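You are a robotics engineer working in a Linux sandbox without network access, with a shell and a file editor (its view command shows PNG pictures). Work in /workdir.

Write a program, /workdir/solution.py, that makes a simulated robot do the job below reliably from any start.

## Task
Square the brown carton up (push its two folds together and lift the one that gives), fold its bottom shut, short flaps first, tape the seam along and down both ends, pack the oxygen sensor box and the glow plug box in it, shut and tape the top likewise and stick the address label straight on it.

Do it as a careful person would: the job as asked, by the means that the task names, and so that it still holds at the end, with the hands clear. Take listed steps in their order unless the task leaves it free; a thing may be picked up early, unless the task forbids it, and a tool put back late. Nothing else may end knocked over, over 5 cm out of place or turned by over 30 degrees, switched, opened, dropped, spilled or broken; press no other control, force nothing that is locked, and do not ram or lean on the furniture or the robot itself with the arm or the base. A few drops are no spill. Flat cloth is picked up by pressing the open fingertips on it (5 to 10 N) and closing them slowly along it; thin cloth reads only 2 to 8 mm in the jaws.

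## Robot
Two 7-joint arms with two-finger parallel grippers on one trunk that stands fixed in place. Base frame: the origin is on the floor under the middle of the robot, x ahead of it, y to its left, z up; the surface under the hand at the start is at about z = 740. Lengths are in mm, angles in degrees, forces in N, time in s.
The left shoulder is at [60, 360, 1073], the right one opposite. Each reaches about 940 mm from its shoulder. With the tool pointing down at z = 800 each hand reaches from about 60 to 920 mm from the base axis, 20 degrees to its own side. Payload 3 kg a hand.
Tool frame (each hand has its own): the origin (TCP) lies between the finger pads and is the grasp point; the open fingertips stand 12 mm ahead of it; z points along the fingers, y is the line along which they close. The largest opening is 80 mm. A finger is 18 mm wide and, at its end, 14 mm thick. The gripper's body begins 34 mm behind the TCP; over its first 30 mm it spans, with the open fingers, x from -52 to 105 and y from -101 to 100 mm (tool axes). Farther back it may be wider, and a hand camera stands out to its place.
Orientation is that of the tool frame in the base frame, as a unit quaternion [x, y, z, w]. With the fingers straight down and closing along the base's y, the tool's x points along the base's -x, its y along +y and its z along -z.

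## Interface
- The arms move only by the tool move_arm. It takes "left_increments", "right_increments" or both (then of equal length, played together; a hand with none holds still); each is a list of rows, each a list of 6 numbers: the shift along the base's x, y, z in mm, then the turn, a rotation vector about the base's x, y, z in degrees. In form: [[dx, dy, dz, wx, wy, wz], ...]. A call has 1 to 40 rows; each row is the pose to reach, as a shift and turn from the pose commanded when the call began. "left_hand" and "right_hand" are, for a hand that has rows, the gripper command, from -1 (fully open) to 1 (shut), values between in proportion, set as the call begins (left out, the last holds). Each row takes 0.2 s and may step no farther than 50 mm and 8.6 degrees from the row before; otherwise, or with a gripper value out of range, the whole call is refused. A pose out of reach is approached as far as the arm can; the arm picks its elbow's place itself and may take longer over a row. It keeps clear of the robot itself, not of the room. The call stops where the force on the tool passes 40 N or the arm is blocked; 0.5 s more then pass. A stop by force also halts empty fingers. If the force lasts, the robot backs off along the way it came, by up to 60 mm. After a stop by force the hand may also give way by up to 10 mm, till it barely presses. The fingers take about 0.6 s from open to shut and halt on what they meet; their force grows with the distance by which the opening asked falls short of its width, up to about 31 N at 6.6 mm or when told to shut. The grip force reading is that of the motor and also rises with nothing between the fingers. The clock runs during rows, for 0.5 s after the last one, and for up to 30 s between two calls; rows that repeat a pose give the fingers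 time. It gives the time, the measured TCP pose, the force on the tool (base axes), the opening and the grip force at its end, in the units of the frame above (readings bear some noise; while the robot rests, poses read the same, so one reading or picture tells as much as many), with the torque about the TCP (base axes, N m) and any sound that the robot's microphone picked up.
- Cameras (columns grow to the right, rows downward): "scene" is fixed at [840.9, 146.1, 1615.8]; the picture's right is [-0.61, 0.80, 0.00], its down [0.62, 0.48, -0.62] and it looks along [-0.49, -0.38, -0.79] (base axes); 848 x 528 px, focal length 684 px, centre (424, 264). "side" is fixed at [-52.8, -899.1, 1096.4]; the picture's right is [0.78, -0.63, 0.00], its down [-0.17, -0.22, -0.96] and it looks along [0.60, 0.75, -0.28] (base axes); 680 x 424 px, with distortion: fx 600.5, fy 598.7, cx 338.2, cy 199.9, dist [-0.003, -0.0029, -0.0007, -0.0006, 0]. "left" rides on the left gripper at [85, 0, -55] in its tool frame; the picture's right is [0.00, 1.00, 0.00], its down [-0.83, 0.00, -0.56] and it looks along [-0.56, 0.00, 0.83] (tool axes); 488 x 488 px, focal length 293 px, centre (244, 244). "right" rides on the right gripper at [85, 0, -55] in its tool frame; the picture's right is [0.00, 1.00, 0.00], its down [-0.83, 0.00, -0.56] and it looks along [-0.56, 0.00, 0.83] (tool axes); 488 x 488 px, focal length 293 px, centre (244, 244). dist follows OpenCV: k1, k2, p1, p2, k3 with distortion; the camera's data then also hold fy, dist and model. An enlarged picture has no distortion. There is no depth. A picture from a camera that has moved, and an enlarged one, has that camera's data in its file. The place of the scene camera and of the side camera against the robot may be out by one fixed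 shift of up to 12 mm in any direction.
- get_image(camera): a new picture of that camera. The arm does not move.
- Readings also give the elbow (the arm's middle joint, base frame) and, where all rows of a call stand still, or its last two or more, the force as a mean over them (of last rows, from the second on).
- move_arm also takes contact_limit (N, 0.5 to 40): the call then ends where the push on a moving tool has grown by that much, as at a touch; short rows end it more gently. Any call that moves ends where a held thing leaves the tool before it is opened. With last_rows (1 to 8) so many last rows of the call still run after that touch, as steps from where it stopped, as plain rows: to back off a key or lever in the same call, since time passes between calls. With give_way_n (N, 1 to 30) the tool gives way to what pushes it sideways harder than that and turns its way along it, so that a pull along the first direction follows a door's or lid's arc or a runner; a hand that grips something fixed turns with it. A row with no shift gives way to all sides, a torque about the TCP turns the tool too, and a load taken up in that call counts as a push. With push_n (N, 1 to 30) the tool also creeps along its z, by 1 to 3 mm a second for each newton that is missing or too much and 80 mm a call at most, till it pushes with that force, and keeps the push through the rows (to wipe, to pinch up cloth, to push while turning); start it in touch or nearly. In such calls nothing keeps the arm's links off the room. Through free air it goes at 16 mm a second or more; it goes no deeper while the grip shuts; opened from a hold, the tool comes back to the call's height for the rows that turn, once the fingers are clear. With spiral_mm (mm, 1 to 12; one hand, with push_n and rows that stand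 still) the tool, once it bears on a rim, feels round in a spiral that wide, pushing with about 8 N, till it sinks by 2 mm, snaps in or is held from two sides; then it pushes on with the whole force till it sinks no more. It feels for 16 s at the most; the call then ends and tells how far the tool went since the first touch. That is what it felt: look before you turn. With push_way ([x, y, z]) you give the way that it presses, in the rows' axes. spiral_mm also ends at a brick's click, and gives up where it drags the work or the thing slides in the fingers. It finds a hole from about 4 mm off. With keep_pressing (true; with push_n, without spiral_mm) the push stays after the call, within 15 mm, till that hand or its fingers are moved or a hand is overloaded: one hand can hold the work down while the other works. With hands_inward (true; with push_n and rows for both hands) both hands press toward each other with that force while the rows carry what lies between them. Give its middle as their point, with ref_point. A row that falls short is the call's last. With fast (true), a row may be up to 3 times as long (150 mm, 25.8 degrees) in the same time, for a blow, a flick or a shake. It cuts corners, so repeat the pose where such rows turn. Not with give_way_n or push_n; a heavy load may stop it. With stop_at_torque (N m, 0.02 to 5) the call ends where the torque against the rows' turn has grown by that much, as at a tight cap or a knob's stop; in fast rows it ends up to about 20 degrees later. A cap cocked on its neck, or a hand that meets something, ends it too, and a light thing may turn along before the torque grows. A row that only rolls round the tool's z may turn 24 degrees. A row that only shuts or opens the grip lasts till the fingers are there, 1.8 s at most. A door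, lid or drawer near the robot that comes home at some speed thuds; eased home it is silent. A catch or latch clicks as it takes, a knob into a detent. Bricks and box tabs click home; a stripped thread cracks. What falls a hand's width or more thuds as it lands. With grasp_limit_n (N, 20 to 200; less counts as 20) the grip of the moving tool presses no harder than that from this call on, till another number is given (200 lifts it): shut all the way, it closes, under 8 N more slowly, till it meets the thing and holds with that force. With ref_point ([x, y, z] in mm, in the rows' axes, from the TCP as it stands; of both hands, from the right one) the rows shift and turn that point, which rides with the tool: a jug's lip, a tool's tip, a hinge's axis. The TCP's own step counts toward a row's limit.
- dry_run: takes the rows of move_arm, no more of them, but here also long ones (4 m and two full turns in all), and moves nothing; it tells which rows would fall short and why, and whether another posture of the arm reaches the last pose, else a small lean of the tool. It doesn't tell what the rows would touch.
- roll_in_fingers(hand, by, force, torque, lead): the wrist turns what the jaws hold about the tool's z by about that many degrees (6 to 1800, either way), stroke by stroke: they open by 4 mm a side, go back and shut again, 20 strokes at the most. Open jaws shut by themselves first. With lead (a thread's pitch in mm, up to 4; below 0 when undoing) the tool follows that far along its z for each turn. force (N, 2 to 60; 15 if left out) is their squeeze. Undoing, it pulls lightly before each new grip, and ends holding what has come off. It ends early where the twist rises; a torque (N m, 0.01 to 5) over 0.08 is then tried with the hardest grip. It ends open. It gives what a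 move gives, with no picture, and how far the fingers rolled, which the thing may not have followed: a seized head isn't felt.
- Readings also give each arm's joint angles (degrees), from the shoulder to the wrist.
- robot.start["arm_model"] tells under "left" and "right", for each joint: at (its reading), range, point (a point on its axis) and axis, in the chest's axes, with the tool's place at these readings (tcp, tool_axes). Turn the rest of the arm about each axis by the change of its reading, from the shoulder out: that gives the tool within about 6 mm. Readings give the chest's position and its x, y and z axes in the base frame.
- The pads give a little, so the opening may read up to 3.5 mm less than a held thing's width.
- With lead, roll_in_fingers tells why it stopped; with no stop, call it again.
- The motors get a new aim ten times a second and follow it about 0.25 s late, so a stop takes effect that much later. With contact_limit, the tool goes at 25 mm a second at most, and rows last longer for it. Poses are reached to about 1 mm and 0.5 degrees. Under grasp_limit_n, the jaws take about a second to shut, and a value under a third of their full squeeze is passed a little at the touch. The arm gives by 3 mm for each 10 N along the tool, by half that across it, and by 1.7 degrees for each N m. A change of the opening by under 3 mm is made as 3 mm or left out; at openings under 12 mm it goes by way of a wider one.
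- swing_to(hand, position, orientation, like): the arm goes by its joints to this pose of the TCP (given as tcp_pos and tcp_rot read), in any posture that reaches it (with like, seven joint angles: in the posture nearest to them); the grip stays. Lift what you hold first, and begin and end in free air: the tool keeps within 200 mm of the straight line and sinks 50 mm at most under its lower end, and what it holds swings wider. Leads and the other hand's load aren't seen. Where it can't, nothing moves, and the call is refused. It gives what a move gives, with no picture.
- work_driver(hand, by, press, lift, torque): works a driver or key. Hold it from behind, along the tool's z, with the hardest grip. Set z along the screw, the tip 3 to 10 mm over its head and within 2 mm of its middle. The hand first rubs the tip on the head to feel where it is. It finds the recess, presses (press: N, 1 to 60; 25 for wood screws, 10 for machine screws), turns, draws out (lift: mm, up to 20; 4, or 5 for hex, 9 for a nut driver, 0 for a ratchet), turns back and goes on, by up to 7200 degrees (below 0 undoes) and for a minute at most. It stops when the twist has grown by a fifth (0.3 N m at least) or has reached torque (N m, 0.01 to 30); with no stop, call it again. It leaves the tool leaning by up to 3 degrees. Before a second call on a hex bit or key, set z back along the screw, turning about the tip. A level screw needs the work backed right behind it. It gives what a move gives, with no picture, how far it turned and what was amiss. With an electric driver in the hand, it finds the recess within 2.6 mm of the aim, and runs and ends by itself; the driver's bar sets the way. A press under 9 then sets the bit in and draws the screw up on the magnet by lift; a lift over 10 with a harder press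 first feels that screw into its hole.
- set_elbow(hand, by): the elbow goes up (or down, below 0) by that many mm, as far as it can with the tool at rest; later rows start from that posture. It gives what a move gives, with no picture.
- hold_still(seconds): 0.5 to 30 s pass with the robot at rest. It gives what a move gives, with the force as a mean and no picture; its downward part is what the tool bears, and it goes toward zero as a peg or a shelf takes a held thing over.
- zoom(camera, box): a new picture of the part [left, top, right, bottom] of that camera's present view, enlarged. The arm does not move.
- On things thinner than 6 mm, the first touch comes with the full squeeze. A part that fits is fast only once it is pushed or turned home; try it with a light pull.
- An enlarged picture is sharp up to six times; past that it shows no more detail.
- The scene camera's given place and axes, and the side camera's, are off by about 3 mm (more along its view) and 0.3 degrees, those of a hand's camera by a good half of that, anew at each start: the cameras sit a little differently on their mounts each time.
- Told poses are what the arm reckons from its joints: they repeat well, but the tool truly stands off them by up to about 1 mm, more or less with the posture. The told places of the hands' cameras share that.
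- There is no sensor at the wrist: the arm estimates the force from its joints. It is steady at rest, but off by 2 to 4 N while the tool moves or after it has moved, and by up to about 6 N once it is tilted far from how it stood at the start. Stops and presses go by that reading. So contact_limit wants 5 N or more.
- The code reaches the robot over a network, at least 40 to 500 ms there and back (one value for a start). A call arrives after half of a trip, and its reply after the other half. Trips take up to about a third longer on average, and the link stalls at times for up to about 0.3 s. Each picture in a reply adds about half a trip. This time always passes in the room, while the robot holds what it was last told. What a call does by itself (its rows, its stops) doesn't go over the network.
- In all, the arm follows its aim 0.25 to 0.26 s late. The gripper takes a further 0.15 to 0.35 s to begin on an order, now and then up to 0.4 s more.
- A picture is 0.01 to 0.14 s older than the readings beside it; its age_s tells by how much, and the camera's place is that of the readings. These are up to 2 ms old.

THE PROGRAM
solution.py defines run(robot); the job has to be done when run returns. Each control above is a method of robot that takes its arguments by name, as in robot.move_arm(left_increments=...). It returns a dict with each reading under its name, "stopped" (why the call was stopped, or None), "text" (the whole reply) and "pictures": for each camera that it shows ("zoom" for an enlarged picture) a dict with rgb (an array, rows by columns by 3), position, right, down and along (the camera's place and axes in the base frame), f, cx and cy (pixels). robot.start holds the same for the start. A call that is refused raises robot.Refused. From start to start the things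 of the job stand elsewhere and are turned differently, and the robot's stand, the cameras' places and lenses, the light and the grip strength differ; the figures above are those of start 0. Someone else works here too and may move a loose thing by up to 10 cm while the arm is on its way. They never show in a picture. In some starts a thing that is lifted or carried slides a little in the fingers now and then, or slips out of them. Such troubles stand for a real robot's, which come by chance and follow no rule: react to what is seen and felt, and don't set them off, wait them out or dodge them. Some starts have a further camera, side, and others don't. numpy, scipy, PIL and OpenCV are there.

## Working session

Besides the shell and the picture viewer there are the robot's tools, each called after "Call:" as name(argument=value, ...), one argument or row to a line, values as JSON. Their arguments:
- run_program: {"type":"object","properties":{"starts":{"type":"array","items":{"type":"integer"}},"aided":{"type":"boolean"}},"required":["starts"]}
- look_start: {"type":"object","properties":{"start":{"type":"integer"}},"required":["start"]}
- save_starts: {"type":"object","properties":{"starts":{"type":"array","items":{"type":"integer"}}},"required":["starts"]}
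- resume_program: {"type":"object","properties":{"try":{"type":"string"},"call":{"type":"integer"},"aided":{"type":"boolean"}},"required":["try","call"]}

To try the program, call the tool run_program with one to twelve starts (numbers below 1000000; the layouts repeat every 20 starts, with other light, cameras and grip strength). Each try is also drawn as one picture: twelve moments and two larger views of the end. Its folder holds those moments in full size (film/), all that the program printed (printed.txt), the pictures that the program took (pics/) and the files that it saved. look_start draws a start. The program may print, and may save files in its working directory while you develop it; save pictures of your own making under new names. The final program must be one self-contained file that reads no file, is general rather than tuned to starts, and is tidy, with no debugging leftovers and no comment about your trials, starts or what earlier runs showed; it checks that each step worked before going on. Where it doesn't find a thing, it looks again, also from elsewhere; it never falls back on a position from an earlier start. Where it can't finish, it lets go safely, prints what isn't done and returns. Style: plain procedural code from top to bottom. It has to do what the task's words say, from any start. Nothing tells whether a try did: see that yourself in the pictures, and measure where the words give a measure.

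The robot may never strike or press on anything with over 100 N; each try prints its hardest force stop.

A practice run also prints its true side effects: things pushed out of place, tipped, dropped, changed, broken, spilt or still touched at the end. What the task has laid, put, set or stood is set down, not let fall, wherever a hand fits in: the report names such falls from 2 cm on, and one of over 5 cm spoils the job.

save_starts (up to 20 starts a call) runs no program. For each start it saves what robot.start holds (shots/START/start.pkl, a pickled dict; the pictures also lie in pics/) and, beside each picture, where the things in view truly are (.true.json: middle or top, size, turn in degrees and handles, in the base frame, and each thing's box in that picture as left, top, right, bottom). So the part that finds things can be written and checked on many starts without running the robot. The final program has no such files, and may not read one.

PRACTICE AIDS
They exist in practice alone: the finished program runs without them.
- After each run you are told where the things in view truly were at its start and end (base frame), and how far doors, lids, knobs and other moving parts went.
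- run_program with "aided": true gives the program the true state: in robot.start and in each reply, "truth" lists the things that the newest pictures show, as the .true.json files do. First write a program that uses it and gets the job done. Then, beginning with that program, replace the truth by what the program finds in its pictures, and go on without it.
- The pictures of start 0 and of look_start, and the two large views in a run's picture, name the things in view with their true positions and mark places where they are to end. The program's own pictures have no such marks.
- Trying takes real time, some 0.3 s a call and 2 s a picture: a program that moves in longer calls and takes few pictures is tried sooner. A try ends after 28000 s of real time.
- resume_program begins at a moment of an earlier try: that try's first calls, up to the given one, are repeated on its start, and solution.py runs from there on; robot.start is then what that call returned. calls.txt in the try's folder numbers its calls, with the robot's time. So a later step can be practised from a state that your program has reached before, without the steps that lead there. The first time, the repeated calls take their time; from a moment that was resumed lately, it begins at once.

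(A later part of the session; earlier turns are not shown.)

```bash
cd /workdir; sed -n 1,330p src/5_steps.py
```

```text
# ------------------------------------------------------------------ choosing where to work
def rim_points(half, middle=(0, 0)):
    sides = np.linspace(-1, 1, 9)
    return np.array([(middle[0] + half[0] * a, middle[1] + half[1] * b, 12) for a in sides for b in sides if max(abs(a), abs(b)) == 1])


def best_place(azimuths, strokes, means, footprint, support, height=0.0, loads={}):
    """The place near the carton where it stands free and the arms can play all the strokes, and the one that brings it there.

    A stroke may be given as a list of ways to play it."""
    here, strokes = world['carton'], [ways if isinstance(ways, list) else [ways] for ways in strokes]
    swept = footprint if world['stance'] == 'lying' else rim_points(HALF)
    to_pack = [name for name in BOXES if name in world['blocks'] and world['stance'] == 'upright']

    def best_of(places):
        frames = np.array([here] + places)
        away = np.arange(len(frames)) > 0
        cost = np.linalg.norm(frames[:, :3, 3] - here[:3, 3], axis=1) / 150 + np.linalg.norm(twist(here, frames), axis=1) / 60 + 1.5 * away
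        on_way = np.array([blend(np.broadcast_to(here, frames.shape), frames, part / 8) for part in range(1, 8)])
        cost += lack(clearance(apply(on_way, swept), 0, ('carton',)).min(axis=0), 10)
        cost += lack(clearance(apply(frames, footprint), 0, ('carton',)), 25)
        for name in to_pack:
            out = np.abs(apply(np.linalg.inv(frames) @ world[name], BOX_ROOM)) - HALF
            cost += 2 * lack(np.linalg.norm(np.maximum(out, 0), axis=-1).min(axis=1), 65)
        feet = apply(frames, support)
        cost += lack((feet[..., 0] - world['edge'][0] - world['edge'][1] * feet[..., 1]).min(axis=1), 20)
        for ways in strokes:
            for poses in at(raised(frames, height), ways[0]).values():
                alive = cost < 30
                cost[alive] += lack(clearance(apply(poses[:, alive], HAND[:, :3]), HAND[:, 3], ('carton',)).min(axis=0), 12) / 2
        for ways in [*strokes, [means]]:
            alive = np.argsort(cost)[:700]
            alive = alive[cost[alive] < cost[alive[0]] + 25]
            frames, cost, away = frames[alive], cost[alive], away[alive]
            efforts = [rehearse(at(raised(frames, height), paths), loads=loads if ways is strokes[0] else {})[0] for paths in ways]
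            cost += np.min(efforts, axis=0) * (away | (ways[0] is not means))
        return frames[cost.argmin()]
    rough = best_of([place(*figures) for figures in itertools.product(range(320, 721, 20), range(-380, 1, 25), azimuths)])
    return best_of([shift((x, y, 0)) @ rough @ turn(Z, a) for x, y, a in itertools.product((-10, 0, 10), (-12, 0, 12), (-2, 0, 2))])


# ------------------------------------------------------------------ the steps
def at_height(paths, height):
    return {h: [raised(T, height) for T in path] for h, path in paths.items()}


def find_lying():
    return find_carton('lying'), world['figures'][0]


def find_standing(height):
    """The frame in the middle of the standing carton's walls."""
    return raised(find_carton('bottom up' if height == RIM else 'upright'), height)


def note_flaps(short, long):
    note_carton(world['carton'], world['stance'], short, short, long, long, 0)


def approach(frame, paths, **how):
    """Bring the hands to the start of a stroke on the carton, and see that it has not been moved meanwhile."""
    take_up(frame, paths, **how)
    if any(carton_has_moved(photo(h)) for h in paths if not bot[h, 'busy'] and reading(h, 'opening') > 75):
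        raise Trouble('the carton has been moved')


def first_look():
    views = survey(*FINDERS)
    guesses = [(*(p[:2] + np.array([cos(a), sin(a)]) * WIDTH / 2), a) for p in patches(views, 'brown', 0, 30000) for a in range(10, 180, 20)]
    if not guesses:
        raise Trouble('could not find the carton')
    note_carton(place(*fit_carton(views, lambda: lying_shape(2), guesses, ())[0]), 'lying', 2)


def slide(paths, end):
    """Press on the carton with both hands and slide it over the table."""
    start = world['carton']
    approach(start, paths)
    stroke(start, paths, slice(1, 2), speed=150, opening=50)
    stroke(start, paths, slice(2, 3))
    stroke(start, paths, slice(3, 4), speed=10)
    move({h: [bot[h]] * 4 for h in HANDS}, push_n=7)
    move({h: [end @ np.linalg.inv(start) @ bot[h]] for h in HANDS}, swivel=12, push_n=7)
    stroke(end, paths, slice(1, None, -1), speed=100)
    note_carton(end, world['stance'], *world['figures'])


def open_walls(frame, angle):
    frame = frame @ shift(X * drift(angle))
    paths, further = squaring(angle, min(10 + 1.3 * bot['failures'], 12.6)), overbending()
    approach(frame, paths)
    stroke(frame, paths, slice(1, 2), speed=150, opening=40)
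    stroke(frame, paths, slice(2, 3), speed=40)
    stroke(frame, paths, slice(3, 4), speed=15)
    if angle < 8:
        stroke(frame, paths, slice(4, 9), speed=30)
        if np.linalg.norm(reading('right', 'force')) > 18:
            stroke(frame, paths, slice(7, 1, -1), speed=30)
            raise Trouble('the carton tilted and did not open')
    stroke(frame, paths, slice(9 if angle < 8 else 4, None), speed=40)
    for _ in range(2):
        nudge(['right'], Z * 0, push_n=18, push_way=[0, 0, -1], keep_pressing=True)
    move({'left': [frame @ shift(way) @ paths['left'][-1] for way in ((20, 0, 10), (50, 0, 90), (130, 0, 240))]}, speed=100)
    bot['right'] = frame @ further['right'][0]
    stroke(frame, further, slice(1, 3), speed=35, push_n=15, push_way=[0, 0, -1])
    stroke(frame, further, slice(3, 5), speed=12, push_n=15, push_way=[0, 0, -1])
    call('hold_still', seconds=10 if angle < 8 else 30)
    stroke(frame, further, slice(5, -2), speed=20)
    stroke(frame, further, slice(-2, None), speed=100)
    note_carton(frame @ shift(-X * drift(90)), 'lying', 90)


def square_up():
    frame, angle = find_lying()
    if angle < 8:
        angle, squared = 2, shift(-X * drift(90))
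        flat = rim_points(((LENGTH + WIDTH) / 2, RIM), (-WIDTH / 2, 0))
        strokes = [squaring(), overbending(), standing_up(squared, squared)]
        goal = best_place(np.arange(67.5, 121, 7.5), strokes, flat_press(), flat, rim_points((LENGTH / 2, 70)))
        if apart(frame, goal) > 1:
            slide(flat_press(), goal)
            frame = find_lying()[0]
    if angle < 87:
        open_walls(frame, angle)
        frame, angle = find_lying()
    for _ in range(3):
        if 1.2 < abs(angle - 90) < 15:
            paths = trimming(angle)
            approach(frame, paths)
            stroke(frame, paths, slice(1, 2), speed=120, opening=40)
            stroke(frame, paths, slice(2, 5), speed=15)
            stroke(frame, paths, slice(5, None), speed=120)
            frame, angle = find_lying()
    if abs(angle - 90) > 3:
        raise Trouble('the walls stand at %.0f degrees' % angle)
    look_round()


def roll(paths):
    approach(np.eye(4), paths)
    move({h: p[1] for h, p in paths.items()}, speed=80, opening=45)
    stroke(np.eye(4), paths, slice(2, 3))
    stroke(np.eye(4), paths, slice(3, 4), speed=15)
    stroke(np.eye(4), paths, slice(4, -4), speed=75, swivel=20)
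    stroke(np.eye(4), paths, slice(-4, -2), speed=25)
    stroke(np.eye(4), paths, slice(-2, None), speed=100)


def stand_bottom_up():
    if bot['failures']:
        find_carton('lying', 'bottom up')
    if world['stance'] == 'lying':
        paths = standing_up(np.eye(4), np.eye(4))
        end = best_place(np.arange(67.5, 121, 7.5), [at_height(pinching(), RIM)], paths, rim_points(HALF), rim_points(HALF))
        roll(standing_up(world['carton'], end))
        note_carton(end, 'bottom up', 0, 0, 0, 0, 0)
        find_carton('bottom up', 'lying')
    if world['stance'] == 'lying':
        raise Trouble('the carton still lies on its side')


def carry(end, height, spread):
    *bent, skew = world['figures'][2:]
    def lay_out(option):
        return carrying(raised(world['carton'], height), raised(end, height), *option, spread, skew if abs(skew) > 2 else 0, bent)
    paths = lay_out(easiest(list(itertools.product((1, -1), (85, 62, 100, -85))), lay_out))
    approach(np.eye(4), paths)
    stroke(np.eye(4), paths, slice(1, 2), speed=120, opening=80)
    feel_way(np.eye(4), paths, slice(2, 3))
    close_on(HANDS, 'a flap', 1.5, 8)
    stroke(np.eye(4), paths, slice(3, 6), speed=60, swivel=20)
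    stroke(np.eye(4), paths, slice(6, -1), speed=25, swivel=15)
    note_carton(end, world['stance'], *world['figures'])
    jaws(HANDS, 80)
    stroke(np.eye(4), paths, slice(-1, None), speed=120)


def spread_long_flaps(height, *further):
    """Bring the carton to where the short flaps can be folded, and bend the long ones out of the hands' way."""
    if bot['failures']:
        find_standing(height)
    strokes = [short_flap_folding(1), pinching(True), *further]
    carry(best_place(np.arange(40, 76, 5), strokes, pinching(), rim_points(HALF), rim_points(HALF), height), height, True)


def fold_short_flaps(height):
    if bot['failures']:
        spread_long_flaps(height)
    frame, paths = find_standing(height), short_flap_folding(1)
    approach(frame, paths)
    stroke(frame, paths, slice(1, 2), speed=120, opening=80)
    stroke(frame, paths, slice(2, 10))
    flat = {h: reading(h, 'force') for h in HANDS}
    stroke(frame, paths, slice(10, 15), speed=20)
    pushes = [(flat[h] - reading(h, 'force')) @ frame[:3, 0] * SIDE[h] for h in HANDS]
    call('hold_still', seconds=1 + 3 * bot['failures'])
    stroke(frame, paths, slice(15, -1), speed=30)
    stroke(frame, paths, slice(-1, None), speed=150)
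    if min(pushes) < 3:
        raise Trouble('a finger missed its short flap')
    find_standing(height)
    note_carton(world['carton'], world['stance'], 90, 90, *world['figures'][2:])


def fold_long_flaps(height):
    """Bring the carton to where it can be taped, and fold."""
    if bot['failures']:
        fold_short_flaps(height)
    goal = best_place(np.arange(12, 45, 4), [taping_paths(), long_flap_folding()], pinching(), rim_points(HALF), rim_points((90, 50)),
                      height, {'right': GUN_LOAD})
    if apart(goal, world['carton']) > 1:
        carry(goal, height, False)
    frame, paths = find_standing(height), long_flap_folding()
    approach(frame, paths)
    stroke(frame, paths, slice(1, 2), speed=120, opening=80)
    feel_way(frame, paths, slice(2, 9), 18)
    stroke(frame, paths, slice(9, 11), speed=20)
    call('hold_still', seconds=6)
    stroke(frame, paths, slice(11, -1), speed=30)
    stroke(frame, paths, slice(-1, None), speed=150)
    note_flaps(90, 50)


def come_over(name, plan):
    """Bring the open hand over a thing, and lower as long as its camera shows the thing where it was; gives the stroke planned."""
    for _ in range(4):
        paths = plan()
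        (hand, poses), = paths.items()
        take_up(world[name], paths, ignore=(name,))
        jaws([hand], 80)
        for row in range(2):
            expected = world[name]
            feel_way(expected, paths, slice(row, row + 1))
            found = FINDERS[name]([photo(hand)])
            if found is None or apart(found @ poses[2], expected @ poses[2]) > 20:
                break
            world[name] = blend(expected, found, 0.5) if row else found
        else:
            return paths
        stroke(expected, paths, slice(1), speed=120)
        if found is None:
            survey(name)
        else:
            world[name] = found
    raise Trouble('could not get over the ' + name)


def lower_onto(name, frame, paths, **options):
    """Bring the fingers down astride a thing, and see that it still lies between them."""
    (hand, poses), = paths.items()
    feel_way(frame, paths, slice(2, 3), **options)
    found = FINDERS[name]([photo(hand)])
    if found is None or apart(found @ poses[2], frame @ poses[2]) > 25:
        raise Trouble('the %s has been moved' % name)


def pick_up(hand, name, load, pose, home):
    """Note what the hand now holds and where it belongs, and lift it from the pose."""
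    bot[hand, 'busy'], bot[hand, 'load'], bot[hand, 'home'] = name, load, home
    world['blocks'].pop(name, None)
    stroke(np.eye(4), picking(pose, hand), slice(1, None, -1), speed=100)


def release(hand, opening=80):
    jaws([hand], opening, grasp_limit_n=200)
    bot[hand, 'busy'], bot[hand, 'load'] = None, NO_LOAD


def set_down(hand, pose):
    """Lower what the hand holds until it rests at about that pose, let go and rise."""
    move({hand: raised(pose, -8)}, speed=15, contact_limit=7)
    release(hand, max(reading(hand, 'opening') + 2 * BOX_PLAY, 56))
    stroke(np.eye(4), picking(pose, hand), slice(1, 2), speed=60)
    stroke(np.eye(4), picking(pose, hand), slice(1), speed=90, opening=80)


def put_back(hand):
    name, paths = bot[hand, 'busy'], picking(bot[hand, 'home'], hand)
    take_up(np.eye(4), paths, loads={hand: bot[hand, 'load']}, ignore=())
    move({hand: raised(bot[hand, 'home'], 20)}, speed=90)
    set_down(hand, bot[hand, 'home'])
    found = FINDERS[name]([photo(hand)])
    if found is not None:
        world[name] = found


def over_gun(paths):
    rest = world['gun rest']
    come_over('tape gun', lambda: paths)
    if world['gun rest'] != rest:
        raise Trouble('the tape gun rests another way than it seemed to')
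    return world['tape gun']


def topple_gun():
    paths = toppling(world['gun rest'])
    frame = over_gun(paths)
    world['gun rest'] = None
    feel_way(frame, paths, slice(2, 3), opening=24)
    stroke(frame, paths, slice(3, 4), speed=30)
    stroke(frame, paths, slice(4, None), speed=100, opening=80)
    survey('tape gun')


def turn_gun_over():
    def lay_out(goal):
        return {'right': world['tape gun'] @ turning_over(np.linalg.solve(world['tape gun'], goal))['right']}
    goal = easiest([world['home'] @ turn(Z, a) for a in (0, 180)], lay_out, ignore=('tape gun',))
    over_gun(turning_over(np.linalg.solve(world['tape gun'], goal)))
    paths = lay_out(goal)
    world['gun rest'] = None
    feel_way(np.eye(4), paths, slice(2, 3))
    close_on(['right'], 'the handle', 18, 27, 20)
    stroke(np.eye(4), paths, slice(3, -1))
    release('right')
    stroke(np.eye(4), paths, slice(-1, None), speed=100)
    survey('tape gun')


def take_gun():
    """A gun that has fallen is first brought to lie on its plate again."""
    if world['gun rest'] is None:
        survey('tape gun')
    if world['gun rest'] in ('on its roll', 'on its back'):
        topple_gun()
    if world['gun rest'] == 'plate up':
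        turn_gun_over()
    if world['gun rest'] != 'plate down':
```

```bash
cd /workdir; sed -n 331,640p src/5_steps.py
```

```text
        raise Trouble('the tape gun does not lie on its plate')
    paths = picking(GUN_PICK, 'right')
    frame = over_gun(paths)
    lower_onto('tape gun', frame, paths)
    world['gun rest'] = None
    close_on(['right'], 'the handle', 18, 27)
    pick_up('right', 'tape gun', GUN_LOAD, frame @ GUN_PICK, world.setdefault('home', frame) @ GUN_PICK)


def bear_down(force):
    """Step the gun down until it presses with a force; gives the reading from before it touched."""
    nudge(['right'], Z * -1, speed=15)
    free, push = reading('right', 'force')[2], 0
    for _ in range(14):
        nudge(['right'], Z * (-2 if push < force - 4 else -1))
        push = reading('right', 'force')[2] - free
        if push > force:
            return free
    raise Trouble('the roller does not meet the carton')


def lay_tape(frame):
    legs, slip, sink = taping(), np.eye(4), 0.0

    def play(name, speed, **options):
        holds, guns = legs[name]
        paths = {'left': [holding(*key) for key in holds], 'right': [gun_at(*key) @ slip for key in guns]}
        stroke(frame, {h: path for h, path in paths.items() if path}, speed=speed, **options)

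    def roll_on(name):
        """Tape sticks only under a firm push, so the height is set anew after each short stretch."""
        nonlocal sink
        for key in legs[name][1]:
            step = np.clip(0.3 * (9.5 + free - reading('right', 'force')[2]), -2, 2)
            sink += step
            move({'right': [raised(bot['right'], -step), raised(frame @ gun_at(*key) @ slip, -sink)]}, speed=30)
    approach(frame, taping_paths(), loads={'right': GUN_LOAD})
    play('astride', 60, opening=80)
    play('hold', 30, opening=14)
    play('to wall', 80)
    play('up', 25)
    free = bear_down(7)
    slip = np.linalg.solve(frame @ gun_at(*legs['on top'][1][0]), bot['right'])
    roll_on('first part')
    play('make way', 120)
    roll_on('second part')
    play('come back', 100)
    play('hold again', 25)
    roll_on('third part')
    play('down', 25)
    play('cut', 30, swivel=12)
    play('leave', 80)


def gun_is_home():
    if world['gun rest'] is None:
        survey('tape gun')
    return world['gun rest'] == 'plate down' and apart(world['tape gun'], world['home']) < 30


def tape(height):
    """A strip that has a gap or misses an end is gone over with another."""
    frame, strips = find_standing(height), world['strips']
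    while not (strips.get(height) and is_taped(frame)):
        if strips.get(height) == 3:
            print('the tape may not cover all of the seam')
            break
        take_gun()
        lay_tape(frame)
        strips[height] = strips.get(height, 0) + 1
        put_back('right')
        frame = find_standing(height)
    if not gun_is_home():
        take_gun()
        put_back('right')
    if not gun_is_home():
        raise Trouble('the tape gun is not in its place')


def turn_on_end():
    start, here = find_carton('bottom up', 'on end'), np.eye(4)
    if world['stance'] == 'bottom up':
        goal = best_place(np.arange(-10, 26, 5), [turning_on_end(here, here), [righting(lean) for lean in RIGHTING_LEANS]], shut_press(RIM),
                          rim_points((155, HALF[1]), (18, 0)), rim_points((60, 60)))
        if apart(start, goal) > 1:
            slide(shut_press(RIM), goal)
            start = find_carton('bottom up')
        roll(turning_on_end(start, goal))
        note_carton(goal, 'on end')
        find_carton('on end', 'bottom up')
    if world['stance'] == 'bottom up':
        raise Trouble('the carton still stands bottom up')


def set_upright():
    if bot['failures']:
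        find_carton('on end', 'upright')
    if world['stance'] == 'on end':
        frame = world['carton']
        paths = easiest([righting(lean) for lean in RIGHTING_LEANS], lambda paths: {'left': frame @ paths['left']}, seeds=20)
        approach(frame, paths)
        stroke(frame, paths, slice(1, 3), speed=80, opening=50)
        feel_way(frame, paths, slice(3, 4))
        close_on(['left'], 'the flap', 1.5, 8)
        stroke(frame, paths, slice(4, -2), swivel=15)
        note_carton(frame @ shift(X * 50), 'upright', 0, 0, 0, 0, 0)
        jaws(['left'], 50)
        stroke(frame, paths, slice(-2, None), speed=80)
        find_carton('upright', 'on end')
    if world['stance'] == 'on end':
        raise Trouble('the carton still stands on end')


def open_top():
    look_round()
    spread_long_flaps(HALF[2], packing(BOARD))


def best_grip(name):
    """The cost and the stroke of the plainest grip that suits an arm and leaves the fingers room beside the box's neighbours."""
    options = list(itertools.product((0, 180), (-22, -16, -36), (0, 10, -10, 18, -18)))
    y = BOXES[name][0][1] / 2 + BOX_PLAY + PAD / 2
    fingers = np.array([(0, side * (y + out), z, r) for side in (1, -1) for out, z, r in ((0, 2, 10), (6, -20, 12))])
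    choices = []
    for h in HANDS:
        costs = efforts(options, lambda option: picking(world[name] @ box_grip(*option), h), ignore=(name,), loads={h: fingers})
        choices += [(cost + abs(x + 22) / 10 + abs(roll) / 5 + (h == 'right'), h, (end, x, roll)) for cost, (end, x, roll) in zip(costs, options)]
    cost, hand, option = min(choices)
    return cost, picking(box_grip(*option), hand)


def plan_picking(name):
    cost, paths = best_grip(name)
    if cost > 10:
        spread_long_flaps(HALF[2], packing(BOARD))
        find_standing(HALF[2])
        cost, paths = best_grip(name)
    return paths


def is_packed(name, frame, view):
    """Whether the box's colour fills a good part of its own size inside the carton."""
    (length, width, height), colour = BOXES[name]
    level = shift(Z * (BOARD + height + sum(world['packed'].values()) - HALF[2]))
    inside = corners((-LENGTH / 2, -WIDTH / 2, 0), (LENGTH / 2, WIDTH / 2, 0))
    return share(view, colour, [inside], frame @ level) * LENGTH * WIDTH > 0.3 * length * width


def way_in(hand, frame):
    floor = BOARD + sum(world['packed'].values())
    return packing(floor, easiest([1, -1], lambda camera: {hand: frame @ packing(floor, camera)['left']}), hand)


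def pack(name):
    length, width, height = BOXES[name][0]
    frame = find_standing(HALF[2])
    if name not in world['blocks']:
        take_up(frame, way_in('left', frame))
        if is_packed(name, frame, photo('left')):
            world['packed'][name] = height
            return
        survey(name)
    paths = come_over(name, lambda: plan_picking(name))
    (hand, poses), = paths.items()
    frame, grip = raised(world['carton'], HALF[2]), world[name] @ poses[2]
    inward = way_in(hand, frame)
    lower_onto(name, world[name], paths, opening=width + 2 * BOX_PLAY)
    close_on([hand], 'the ' + name, height - 5, width + 8, 20)
    upright = reading(hand, 'opening') > (width + height) / 2
    pick_up(hand, name, BOX_LOAD, grip, grip)
    take_up(frame, inward, loads={hand: BOX_LOAD})
    if move({hand: raised(frame @ inward[hand][2], 14)}, contact_limit=15):
        raise Trouble('the %s met something on its way in' % name)
    set_down(hand, frame @ inward[hand][2])
    if not is_packed(name, frame, photo(hand)):
        raise Trouble('the %s is not where it was put' % name)
    world['packed'][name] = height if upright else width


def find_shut():
    return raised(find_carton('shut'), HALF[2])


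def take_label():
    paths, feeder = come_over('feeder', peeling), world['feeder']
    stroke(feeder, paths, slice(2, 3), opening=36)
    feel_way(feeder, paths, slice(3, 5), speed=20)
    stroke(feeder, paths, slice(5, 6), speed=12, opening=0)
    jaws(['right'], 0)
    stroke(feeder, paths, slice(6, None), speed=40)
    bot['right', 'busy'], bot['right', 'load'] = 'label', LABEL_LOAD
    if label_is_on(photo('right'), feeder):
        release('right')
        raise Trouble('the label is still on the feeder')


def place_for_label():
    find_shut()
    goal = best_place(np.arange(30, 76, 5), [labelling(), smoothing()], shut_press(0), rim_points(HALF), rim_points((90, 50)), HALF[2])
    if apart(goal, world['carton']) > 1:
        slide(shut_press(HALF[2]), goal)
        find_shut()


def stick_label():
    if not bot['right', 'busy']:
        return
    frame, paths = find_shut() if bot['failures'] else raised(world['carton'], HALF[2]), labelling()
    approach(frame, paths, loads={'right': LABEL_LOAD})
    jaws(['left'], 20)
    stroke(frame, paths, slice(1, 2), speed=100)
    stroke(frame, paths, slice(2, 3), speed=25)
    bot['right', 'busy'] = None
    stroke(frame, paths, slice(3, 7), speed=20)
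    release('right', 24)
    stroke(frame, paths, slice(7, 9), speed=15)
    stroke(frame, paths, slice(9, None), speed=80)


def smooth_label():
    frame, paths = find_shut() if bot['failures'] else raised(world['carton'], HALF[2]), smoothing()
    approach(frame, paths)
    stroke(frame, paths, slice(1, 2), speed=60, opening=26)
    stroke(frame, paths, slice(2, -1), speed=20)
    stroke(frame, paths, slice(-1, None), speed=100)
    label = find_label(look(apply(frame, LABEL_PLACE), 330, bot['failures'] % 3), frame)
    if label is None:
        raise Trouble('the label does not show on the carton')
    print('the label lies %.0f degrees off straight' % abs(azimuth(label)))


def let_go():
    """After a trouble: open the hands and draw them back and up; a box or gun that is still held is put back."""
    call('hold_still', seconds=1.5)
    for h in HANDS:
        bot[h] = measured(h)
        if bot[h, 'busy'] != 'label' and not (bot[h, 'busy'] and reading(h, 'opening') > 15):
            release(h)
    for h in HANDS:
        if bot[h][2, 3] < TABLE + 330:
            back = bot[h] @ shift(Z * (0 if bot[h, 'busy'] else -30))
            try:
                move({h: [back, raised(back, np.clip(TABLE + 330 - back[2, 3], 40, 200))]}, speed=80)
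            except Trouble as trouble:
                print('the %s hand drew back only in part: %s' % (h, trouble))
    for h in HANDS:
        if bot[h, 'busy'] not in (None, 'label'):
            put_back(h)


def attempt(step):
    """Every step begins by looking at how things stand, so one that fails is simply begun again."""
    for bot['failures'] in range(7):
        try:
            if bot['failures']:
                let_go()
                look_round()
            return step()
        except (Trouble, bot['robot'].Refused) as trouble:
            last = trouble
            print('trouble:', trouble)
    raise Trouble(last)


STEPS = [('find the things', first_look),
         ('square the carton', square_up),
         ('stand it bottom up', stand_bottom_up),
         ('open the bottom', lambda: spread_long_flaps(RIM)),
         ('fold the short bottom flaps', lambda: fold_short_flaps(RIM)),
         ('fold the long bottom flaps', lambda: fold_long_flaps(RIM)),
         ('tape the bottom', lambda: tape(RIM)),
         ('turn the carton on end', turn_on_end),
         ('set it upright', set_upright),
         ('open the top', open_top),
         ('pack the oxygen sensor box', lambda: pack('oxygen sensor box')),
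         ('pack the glow plug box', lambda: pack('glow plug box')),
         ('fold the short top flaps', lambda: fold_short_flaps(HALF[2])),
         ('fold the long top flaps', lambda: fold_long_flaps(HALF[2])),
         ('tape the top', lambda: tape(HALF[2])),
         ('turn the carton for the label', place_for_label),
         ('take the label', take_label),
         ('stick the label on', stick_label),
         ('smooth the label', smooth_label)]


def begin(robot):
    bot.update(robot=robot, reply=robot.start, failures=0)
    world.update(blocks={'trunk': [block(np.eye(4), (-400, -130, 0), (-60, 130, 1700))]}, packed={}, strips={})
    load_arms(robot.start)
    for h in HANDS:
        bot[h], bot[h, 'load'], bot[h, 'busy'] = measured(h), NO_LOAD, None


def run(robot):
    begin(robot)
    for done, (name, step) in enumerate(STEPS):
        try:
            attempt(step)
        except Trouble as trouble:
            print('could not %s: %s' % (name, trouble))
            print('not done: ' + ', '.join(name for name, step in STEPS[done:]))
            break
    else:
        print('the carton is packed, taped and labelled')
    try:
        let_go()
        rest(*HANDS)
    except (Trouble, robot.Refused) as trouble:
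        print('the hands may not be clear:', trouble)
```

```bash
cd /workdir; cat src/4_vision.py
```

```text
# ------------------------------------------------------------------ seeing
# A shape is a list of convex pieces, each given by its corners. A thing is found by moving its shape
# until the outline covers the pixels of its colour.
BOXES = {'oxygen sensor box': ((130.0, 50.0, 40.0), 'blue'), 'glow plug box': ((110.0, 45.0, 35.0), 'orange')}
FEEDER_HALF = np.array([59.0, 60.0, FEEDER_HEIGHT / 2])
LEAFLET_HALF = np.array([96.5, 210.0, 132.5])
FINE = 2                              # masks are finer than pictures by this much


def project(view, points):
    d = points - view['position']
    depth = np.maximum(d @ view['along'], 20)
    return np.stack([view['cx'] + view['f'] * (d @ view['right']) / depth, view['cy'] + view['f'] * (d @ view['down']) / depth], -1)


def sight(view, pixels):
    return view['along'] + ((pixels[..., :1] - view['cx']) * view['right'] + (pixels[..., 1:] - view['cy']) * view['down']) / view['f']


def on_plane(view, pixels, z):
    rays = sight(view, pixels)
    return view['position'] + rays * (z - view['position'][2]) / np.minimum(rays[..., 2:], -0.05)


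def outline(view, shape, pose, hiding=()):
    mask = np.zeros(view['seen'].shape, np.uint8)
    for pieces, shown in ((shape, 1), (hiding, 0)):
        for piece in pieces:
            pixels = (project(view, apply(pose, piece)) * FINE - 0.5) * 16
            cv2.fillConvexPoly(mask, cv2.convexHull(pixels.clip(-2e5, 2e5).round().astype(np.int32)), shown, cv2.LINE_8, 4)
    return mask


def unhidden(view, pixels):
    """Where a hand's picture shows neither its own open fingers nor the other arm."""
    column, row = pixels[..., 0] - view['cx'], pixels[..., 1] - view['cy']
    middles, radii = arm_now(other(view['hand']))
    middles = middles - view['position']
    rays = sight(view, pixels[4::8, 4::8])
    ahead = np.maximum(rays @ middles.T / np.linalg.norm(rays, axis=2, keepdims=True), 0)
    hidden = ((middles ** 2).sum(axis=1) - ahead ** 2 < (radii + 10) ** 2).any(axis=2)
    return ((row < 64) | (np.abs(column) < 92) & (row < 215)) & (cv2.resize(hidden.astype(np.uint8), row.shape) == 0)


def balanced(view, rgb):
    """The picture's colours as shares of the bare table's, which evens out colour cast and shade."""
    x, y = view['ground'][..., 0], view['ground'][..., 1]
    near, depth = (world['edge'][0] + 20, 420) if world.get('edge') else (450, 170)
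    over = view['seen'] & (x > near) & (x < near + depth) & (y > -750) & (y < 250)
    tint = np.log(rgb / rgb[..., 1:2])
    if (view['hand'], 'cast') not in bot:
        sample = tint[over]
        blue = sample[:, 2] - sample[:, 0]
        bot[view['hand'], 'cast'] = np.median(sample[np.abs(blue - np.percentile(blue, 70)) < 0.05], axis=0)
    cast = bot[view['hand'], 'cast']
    bare = over & (np.abs(tint - cast).max(axis=2) < 0.07)
    green = rgb[..., 1]
    shade = usual = np.percentile(green[bare], 60) if bare.sum() > 2000 else 170.0
    for _ in range(3):
        weight = (bare & (green > 0.72 * shade) & (green < 1.15 * shade)).astype(np.float32)
        shade = (cv2.blur(weight * green, (241, 241)) + 0.01 * usual) / (cv2.blur(weight, (241, 241)) + 0.01)
    return (rgb / np.exp(cast) / shade[..., None]).astype(np.float32)


def photo(hand):
    """A picture of a hand's camera, with masks of its colours."""
    view = dict(call('get_image', camera=hand)['pictures'][hand], hand=hand)
    rgb = cv2.resize(cv2.GaussianBlur(view['rgb'].astype(np.float32), (0, 0), 0.7), None, fx=FINE, fy=FINE) + 1
    pixels = (np.dstack(np.mgrid[:len(rgb), :len(rgb)][::-1]) + 0.5) / FINE
    view.update(seen=unhidden(view, pixels), ground=on_plane(view, pixels, TABLE))
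    hue, strength, light = cv2.split(cv2.cvtColor(balanced(view, rgb), cv2.COLOR_RGB2HSV))
    hue = (hue + 180) % 360 - 180
    view.update(hue=hue, strength=strength, light=light, colours={
        'table': (strength < 0.12) & (light > 0.68),
        'brown': (hue > 24) & (hue < 50) & (strength > 0.22) & (light > 0.12),
        'orange': (hue > 7) & (hue < 26.5) & (strength > 0.18) & (light > 0.7),
        'red': (hue > -15) & (hue < 9) & (strength > 0.33) & (light > 0.25),
        'blue': (hue > -155) & (hue < -105) & (strength > 0.14) & (light > 0.4),
        'dark': (strength < 0.3) & (light < 0.7),
        'cream': (hue > 10) & (hue < 70) & (strength > 0.045) & (strength < 0.22) & (light > 0.8)})
    return view


def votes(view, table=-1.0, rest=0.0, **colours):
    """How much each pixel speaks for a thing: so much for each colour named, for the bare table and for the rest."""
    weight = np.where(view['colours']['table'], table, rest)
    for colour, value in colours.items():
        weight[view['colours'][colour]] = value
    return cv2.GaussianBlur((weight * view['seen']).astype(np.float32), (0, 0), 1.5)


def fit(views, weights, shape_of, guesses, steps=(), inverted=(), hiding=(), tries=3):
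    """The best (x, y, azimuth, further figures of the shape) near the guesses, and the share of its outline that agrees.

    Inverted are pieces of the shape that must not have its colour; hiding are pieces of any colour that lie over it."""
    def total(masks):
        return sum(cv2.mean(w, m)[0] * cv2.countNonZero(m) for w, m in zip(weights, masks))

    def cover(figures):
        pose, shape = place(*figures[:3]), shape_of(*figures[3:])
        masks = [outline(view, shape, pose, hiding) for view in views]
        return total(masks) - (2 * total([outline(view, inverted, pose) for view in views]) if inverted else 0), masks

    def climb(figures, scale):
        simplex = np.vstack([figures, figures + np.diag([16, 16, 8, *steps]) * scale])
        result = minimize(lambda f: -cover(f)[0], figures, method='Nelder-Mead',
                          options=dict(initial_simplex=simplex, xatol=abs(scale), fatol=np.inf, maxfev=100 * len(figures)))
        return result.fun, result.x
    starts = sorted(np.array(guesses, float), key=lambda g: -cover(g)[0])[:tries]
    figures = min((climb(g, 2) for g in starts), key=lambda c: c[0])[1]
    for scale in (-1, 0.4, -0.15):
        figures = climb(figures, scale)[1]
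    score, masks = cover(figures)
    area = sum(np.count_nonzero(m[v['seen']]) for v, m in zip(views, masks))
    spill = [w[(cv2.dilate(m, np.ones((25, 25))) > cv2.dilate(m, np.ones((7, 7)))) & v['seen']] for v, w, m in zip(views, weights, masks)]
    return figures, score / max(area, 1500) - max(0, np.mean(np.r_[np.concatenate(spill), -1] > 0.5) - 0.1)


def figures_of(frame):
    return (*frame[:2, 3], azimuth(frame))


def turned_like(figures, last):
    """The frame of a thing that looks the same after half a turn, the way round that is nearer to the last."""
    return place(*figures[:2], (figures[2] - azimuth(last) + 90) % 180 - 90 + azimuth(last))


def share(view, colour, shape, pose):
    """How much of a shape's outline has a colour."""
    mask = (outline(view, shape, pose) > 0) & view['seen']
    return np.count_nonzero(view['colours'][colour][mask]) / max(np.count_nonzero(mask), 200)


def over_table(points):
    depth = points[..., 0] - world['edge'][0] - world['edge'][1] * points[..., 1]
    return (depth > 0) & (depth < 650) & (points[..., 1] > -950) & (points[..., 1] < 450)


def blobs(view, colour, z, least):
    """The place at a height, and the hull in the picture, of each patch of a colour on the table that covers so many mm2."""
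    mask = cv2.morphologyEx((view['colours'][colour] & view['seen']).astype(np.uint8), cv2.MORPH_CLOSE, np.ones((9, 9)))
    for contour in cv2.findContours(mask, cv2.RETR_EXTERNAL, cv2.CHAIN_APPROX_NONE)[0]:
        point = on_plane(view, contour[:, 0].mean(axis=0) / FINE, TABLE + z)
        area = cv2.contourArea(contour) * ((point - view['position']) @ view['along'] / view['f'] / FINE) ** 2
        if area > least and over_table(point):
            yield point, cv2.convexHull(contour)


def patches(views, colour, z, least):
    return [point for view in views for point, hull in blobs(view, colour, z, least)]


def block(pose, low, high):
    return pose @ shift((np.array(low) + high) / 2), (np.array(high) - low) / 2


def lying_shape(angle):
    folds = [(LENGTH / 2 - a - b * cos(angle), BOARD + b * sin(angle)) for a in (0, LENGTH) for b in (0, WIDTH)]
    return [np.array([(x + BOARD * sin(angle) * dx, y, z + dz) for x, z in folds for y in (-RIM, RIM) for dx in (-1, 1) for dz in (-BOARD, BOARD)])]


def standing_shape(height, angles, skew=0.0):
    """The carton with the middle of its walls at a height; the upper flaps (+x, -x, +y, -y) are folded in by the angles."""
    shape = [corners(-HALF, HALF * (1, 1, -1))] if height < RIM else []
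    for outward, hinge, angle in zip((X, -X, Y, -Y), (SHORT_HINGE, SHORT_HINGE, LONG_HINGE, LONG_HINGE), angles):
        across = np.cross(Z, outward)
        ends = np.outer([-1, 1], across * (HALF @ np.abs(across)))
        top = outward * (HALF @ np.abs(outward)) + Z * hinge[2]
        tip = top + (Z * cos(angle) - outward * sin(angle)) * FLAP
        shape += [np.vstack([ends + top, ends + top * (1, 1, 0) - Z * height]), np.vstack([ends * 0.97 + top, ends * 0.97 + tip])]
    return [piece @ np.array([X, (sin(skew), cos(skew), 0), Z]) + Z * height for piece in shape]


def on_end_shape():
    return [apply(on_end(np.eye(4)), corners(-OPEN, HALF))]


def gun_shape(rest):
    """Handle and roll, and the steel plate where it lies over them."""
    ring = np.array([(cos(a), sin(a), 0) for a in range(0, 360, 15)]) * ROLL_RADIUS + ROLL
    pieces = corners((-153.5, -27, -15), (-24, -6, 15)), np.vstack([ring + Z * 24, ring - Z * 24])
    plate = np.array([(x, y, -29) for x, y in ((-38, 22), (66, 22), (146, -49), (140, -58), (-38, -31))])
    return [apply(GUN_RESTS[rest], piece) for piece in pieces], [apply(GUN_RESTS[rest], plate)] * (rest == 'plate up')


def find_gun(views):
    """The tape gun's frame on the table; notes which way it rests."""
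    for view in views:
        colours, scale = view['colours'], (view['ground'] - view['position']) @ view['along'] / view['f'] / FINE
        from_red = cv2.distanceTransform((~colours['red']).astype(np.uint8), cv2.DIST_L2, 3) * scale
        colours['tape'] = (colours['brown'] | colours['orange']) & (from_red < 85)
    weights = [votes(v, brown=-0.2, tape=0.3, red=1) for v in views]
    spots, fits = patches(views, 'red', 35, 700), []
    for rest in GUN_RESTS if spots else ():
        shape, plate = gun_shape(rest)
        guesses = [(*(p - turn(Z, a)[:3, :3] @ piece.mean(axis=0))[:2], a) for p in spots for a in range(0, 360, 10) for piece in shape]
        guesses += [figures_of(world['tape gun'])] if 'tape gun' in world else []
        figures, quality = fit(views, weights, lambda: shape, guesses, hiding=plate, tries=8)
        pose = place(*figures)
        agreement = sum(w[outline(v, shape, pose, plate) > 0].sum() for v, w in zip(views, weights))
        fits += [(agreement, rest, pose)] if quality > 0.4 else []
    if not fits:
        return None
    _, world['gun rest'], pose = max(fits, key=lambda f: f[0])
    parts = ((-154, -27, -29), (-18, -6, 16)), ((-18, -45, -29), (90, 63, 29)), ((90, -63, -29), (154, -10, 29))
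    world['blocks']['tape gun'] = [block(pose @ GUN_RESTS[world['gun rest']], *part) for part in parts]
    return pose


def find_box(views, name):
    size, colour = BOXES[name]
    low, high = np.multiply(size, (-0.5, -0.5, 0)), np.multiply(size, (0.5, 0.5, 1))
    guesses = [(p[0], p[1], a) for p in patches(views, colour, size[2], 400) for a in range(0, 180, 20)]
    if not guesses:
        return None
    for view in views:
        hulls = [hull for point, hull in blobs(view, colour, size[2], 300)]
        view['colours']['box'] = sum(cv2.fillConvexPoly(np.zeros(view['seen'].shape, np.uint8), hull, 1) for hull in hulls) > np.zeros_like(view['seen'])
    weights = [votes(v, rest=-0.5, box=1, red=-1) for v in views]
    figures, quality = fit(views, weights, lambda: [corners(low, high)], guesses)
    if quality < 0.5:
        return None
    world['blocks'][name] = [block(place(*figures), low, high)]
    return turned_like(figures, world.get(name, np.eye(4)))


def label_shape():
    return [corners((-LABEL_LENGTH / 2, -LABEL_WIDTH / 2, 0), (LABEL_LENGTH / 2, LABEL_WIDTH / 2, 0))]


def find_feeder(views):
    """The dark feeder round its pale label, with x pointing away from the end where the label sticks out."""
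    low, high = FEEDER_HALF * (-1, -1, 0), FEEDER_HALF * (1, 1, 2)
    label = label_shape()[0] + (LABEL_OFFSET, 0, FEEDER_HEIGHT)
    guesses = [(p[0] + x, p[1] + y, a) for p in patches(views, 'dark', 45, 4000)
               for x, y, a in itertools.product((-25, 0, 25), (-25, 0, 25), range(0, 360, 30))]
    guesses += [figures_of(world['feeder'])] if 'feeder' in world else []
    if not guesses:
        return None
    weights = [votes(v, rest=-1, dark=1) for v in views]
    figures, quality = fit(views, weights, lambda: [corners(low, high), label], guesses, inverted=[label])
    if quality < 0.5:
        return None
    pose = place(*figures)
    world['blocks']['feeder'] = [block(pose, low, high), block(pose, label.min(axis=0) - Z * 5, label.max(axis=0))]
    return pose


def find_leaflet(views):
    """The leaflet leans away from the robot."""
    x, y, z = LEAFLET_HALF
    shape = [np.array([(-x, -y, 0), (-x, y, 0), (x, -y, 2 * z), (x, y, 2 * z)])]
    weights = [votes(v, rest=-0.3, brown=0, cream=1) for v in views]
    figures, quality = fit(views, weights, lambda: shape, list(itertools.product(range(650, 1101, 75), range(-600, 101, 100), [0])))
    if quality < 0.25:
        return None
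    pose = place(*figures)
    lean = pose @ shift(Z * z) @ turn(Y, np.degrees(np.arctan2(x, z)))
    world['blocks']['leaflet'] = [block(lean, (0, -y, -np.hypot(x, z)), (40, y, np.hypot(x, z)))]
    return pose


def find_edge(views):
    """The near edge of the table as (x at y = 0, slope): the line with light beyond it and dark before it."""
    points = np.concatenate([v['ground'][v['seen']][::7] for v in views])
    light = np.concatenate([((v['light'] > 0.62) | v['colours']['brown'])[v['seen']][::7] for v in views])
    near = (points[:, 1] > -650) & (points[:, 1] < 200)
    lines = []
    for slope in np.linspace(-0.3, 0.3, 25):
        x = points[near, 0] - slope * points[near, 1]
        bright, count = (np.convolve(np.histogram(x, np.arange(100, 650, 4), weights=w)[0], np.ones(8), 'valid') for w in (light[near] * 1.0, None))
        share = (bright + 5) / (count + 10)
        step = share[8:] - share[:-8]
        lines.append((step.max(), 132 + 4 * step.argmax(), slope))
    contrast, x, slope = max(lines)
    return (x, slope) if contrast > 0.35 else None


def camera_pose(target, side, slant, distance):
    """The tool pose whose camera looks down at the target from one side, with the fingers out of the way."""
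    out = np.array([cos(side), sin(side), 0])
    T = tool((0, 0, 0), -Z * cos(slant - 19) - out * sin(slant - 19), out)
    return shift(target + (Z * cos(slant) + out * sin(slant)) * distance - T[:3, :3] @ (85, 0, -55)) @ T


def free_hands():
    return [h for h in HANDS if not bot[h, 'busy']]


def look(target, distance, again=0, slants=(20, 30), sides=((60, 100, 140, 180), (-20, -60, -100, -140))):
    """Pictures of a place by the free hands; each look again comes from other sides."""
    hands = free_hands()
    options = list(itertools.product(*[[(side + 20 * again, slant + 5 * again) for side in sides[HANDS.index(h)] for slant in slants]
                                       for h in hands]))
    def lay_out(option):
        return {h: [camera_pose(np.array(target), *way, distance + 40 * again)] for h, way in zip(hands, option)}
    take_up(np.eye(4), lay_out(easiest(options, lay_out, ignore=())), ignore=())
    if min(reading(h, 'opening') for h in hands) < 75:
        jaws(hands, 80)
    return [photo(h) for h in hands]


FINDERS = {'tape gun': find_gun, 'feeder': find_feeder, 'leaflet': find_leaflet,
           **{name: lambda views, name=name: find_box(views, name) for name in BOXES}}


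def overview(again=0):
    views = []
    for x, back in ((400, 16), (540, 8)):
        fingers = -Z * cos(back) - X * sin(back)
        take_up(np.eye(4), {h: [tool((x - 40 * again, -220 + (240 + 60 * again) * SIDE[h], 1220), fingers, -X)] for h in free_hands()})
        if min(reading(h, 'opening') for h in free_hands()) < 75:
            jaws(free_hands(), 80)
        views += [photo(h) for h in free_hands()]
    return views


def spot(names, views):
    """Note where these things lie; gives those that do not show."""
    found = {name: FINDERS[name](views) for name in names}
    world.update({name: pose for name, pose in found.items() if pose is not None})
    return [name for name in names if found[name] is None]


def survey(*names):
    """Look over the whole table for its edge and for these things; gives the pictures."""
    for again in range(3):
        views = overview(again)
        world['edge'] = world.get('edge') or find_edge(views)
        if world['edge']:
            names = spot(names, views)
            if not names:
                return views
    raise Trouble('could not find the ' + (', the '.join(names) or 'table'))


def look_round():
    """Loose things may have been moved since they were last seen."""
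    rest = world.get('gun rest')
    spot([name for name in ('tape gun', *BOXES) if name in world['blocks']], overview())
    world['gun rest'] = rest


def fit_carton(views, shape_of, guesses, steps):
    weights = []
    for view in views:
        mask = ((view['colours']['brown'] | view['colours']['orange']) & view['seen']).astype(np.uint8)
        if world['packed']:
            cv2.drawContours(mask, cv2.findContours(mask, cv2.RETR_EXTERNAL, cv2.CHAIN_APPROX_SIMPLE)[0], -1, 1, -1)
        view['colours']['carton'] = mask > 0
        weights.append(votes(view, rest=-0.5, carton=1))
        for name in ('tape gun', 'feeder', *BOXES):
            for T, half in world['blocks'].get(name, ()):
                weights[-1][outline(view, [corners(-half, half)], T) > 0] *= 0.3
    return fit(views, weights, shape_of, guesses, steps)


# The ways the carton can stand: its shape, guesses at the shape's figures and first steps for them.
FLAP_GUESSES = [(0, 0, -5, -5, 0), (90, 90, -10, -10, 0), (90, 90, 50, 50, 0), (90, 90, 90, 90, 0)]
STANCES = {'lying': (lying_shape, [(2,), (30,), (60,), (90,)], [8]),
           'bottom up': (lambda *f: standing_shape(RIM, f[:4], f[4]), FLAP_GUESSES, [12, 12, 12, 12, 6]),
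           'on end': (on_end_shape, [()], []),
           'upright': (lambda *f: standing_shape(HALF[2], f[:4], f[4]), FLAP_GUESSES, [12, 12, 12, 12, 6]),
           'shut': (lambda: standing_shape(HALF[2], [90] * 4), [()], [])}


def find_carton(*stances):
    """Look for the carton where it should be, then all about; notes which way it stands and gives its frame on the table."""
    misses = 0
    for _ in range(5):
        last, (middle, half) = world['carton'], world['blocks']['carton'][0]
        slants = (20, 30) if half[2] < 20 else (42, 50) if stances == ('lying',) else (30, 42)
        views = look(middle[:3, 3], min(3 * np.linalg.norm(half), 600), misses % 3, slants) if misses != 2 else survey()
        places = [figures_of(last)]
        places += [(*p[:2], azimuth(last) + a) for p in patches(views, 'brown', half[2], 15000) for a in (-60, -30, 0, 30, 60, 90)]
        fits = []
        for stance in stances:
            shape_of, guesses, steps = STANCES[stance]
            fits.append((*fit_carton(views, shape_of, [(*p, *g) for p in places for g in guesses], steps), stance))
        found, quality, stance = max(fits, key=lambda f: f[1])
        if quality < 0.78:
            misses += 1
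            continue
        note_carton(turned_like(found, last), stance, *found[3:])
        if np.linalg.norm(world['blocks']['carton'][0][0][:3, 3] - middle[:3, 3]) < 70:
            return world['carton']
    raise Trouble('the carton does not look as it should')


def note_carton(frame, stance, *figures):
    points = np.vstack(STANCES[stance][0](*figures))
    world.update(carton=frame, stance=stance, figures=figures)
    world['blocks']['carton'] = [block(frame, points.min(axis=0), points.max(axis=0))]


def carton_has_moved(view):
    """Whether bare table shows well within the outline that the carton should have."""
    mask = outline(view, STANCES[world['stance']][0](*world['figures']), world['carton'])
    inside = (cv2.erode(mask, np.ones((31, 31))) > 0) & view['seen']
    return np.count_nonzero(view['colours']['table'] & inside) > 0.05 * np.count_nonzero(inside) + 2000


def colours_at(view, frame, x, y, z):
    pixels = project(view, apply(frame, np.stack(np.broadcast_arrays(x, y, z), axis=-1))).astype(np.float32)
    return cv2.remap(cv2.GaussianBlur(view['rgb'].astype(np.float32), (0, 0), 1.5), pixels - 0.5, None, cv2.INTER_LINEAR) + 1


def tape_contrast(view, frame, along):
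    """How much the colour on both sides of the seam differs from the board farther out, at places along it and on down the ends."""
    s, y = np.meshgrid(along, (-8, 8, -52, 52), indexing='ij')
    x = s.clip(-HALF[0], HALF[0])
    rgb = colours_at(view, frame, x, y, HALF[2] - np.abs(s - x))
    tint = np.log(rgb / rgb[..., 1:2])
    contrast = np.linalg.norm(tint[:, :2] - tint[:, 2:].mean(axis=1, keepdims=True), axis=2).min(axis=1)
    facing = np.sign(along) * ((view['position'] - frame[:3, 3]) @ frame[:3, 0]) > HALF[0] + 40
    return contrast * ((np.abs(along) < HALF[0]) | facing)


def is_taped(frame):
    """Whether tape shows all along the seam and down both ends, in pictures from either end."""
    sides = azimuth(frame) + np.array([(15, 30, 45), (195, 210, 225)])
    views = look(apply(frame, Z * HALF[2]), 380, slants=(42, 50), sides=sides)
    top, first, last = (np.max([tape_contrast(view, frame, along) for view in views], axis=0)
                        for along in (np.arange(-110, 111, 5), HALF[0] + np.arange(12, 30, 3), -HALF[0] - np.arange(12, 30, 3)))
    return min(top.min(), np.median(first), np.median(last)) > 0.035


def label_is_on(view, feeder):
    """The label is far brighter than the top of the feeder beyond it."""
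    green = colours_at(view, feeder, *np.meshgrid((-30, -15, 0, 15, 45), range(-30, 31, 10)), FEEDER_HEIGHT)[..., 1]
    return np.median(green[:, :-1]) > 1.5 * np.median(green[:, -1])


def find_label(views, frame):
    """The label on the top of the shut carton, in the carton's frame."""
    label = raised(np.eye(4), 2 * HALF[2])
    weights = []
    for view in views:
        top = outline(view, [corners(-HALF * (1, 1, -1), HALF)], frame)
        weights.append(np.where(top > 0, votes(view, table=1, rest=0.3, cream=1, brown=-1, orange=-1, red=-1), -1).astype(np.float32))
    figures, quality = fit(views, weights, lambda: [apply(label, label_shape()[0])], [figures_of(frame @ shift(LABEL_PLACE))])
    return np.linalg.solve(frame, place(*figures, 2 * HALF[2])) if quality > 0.4 else None
```

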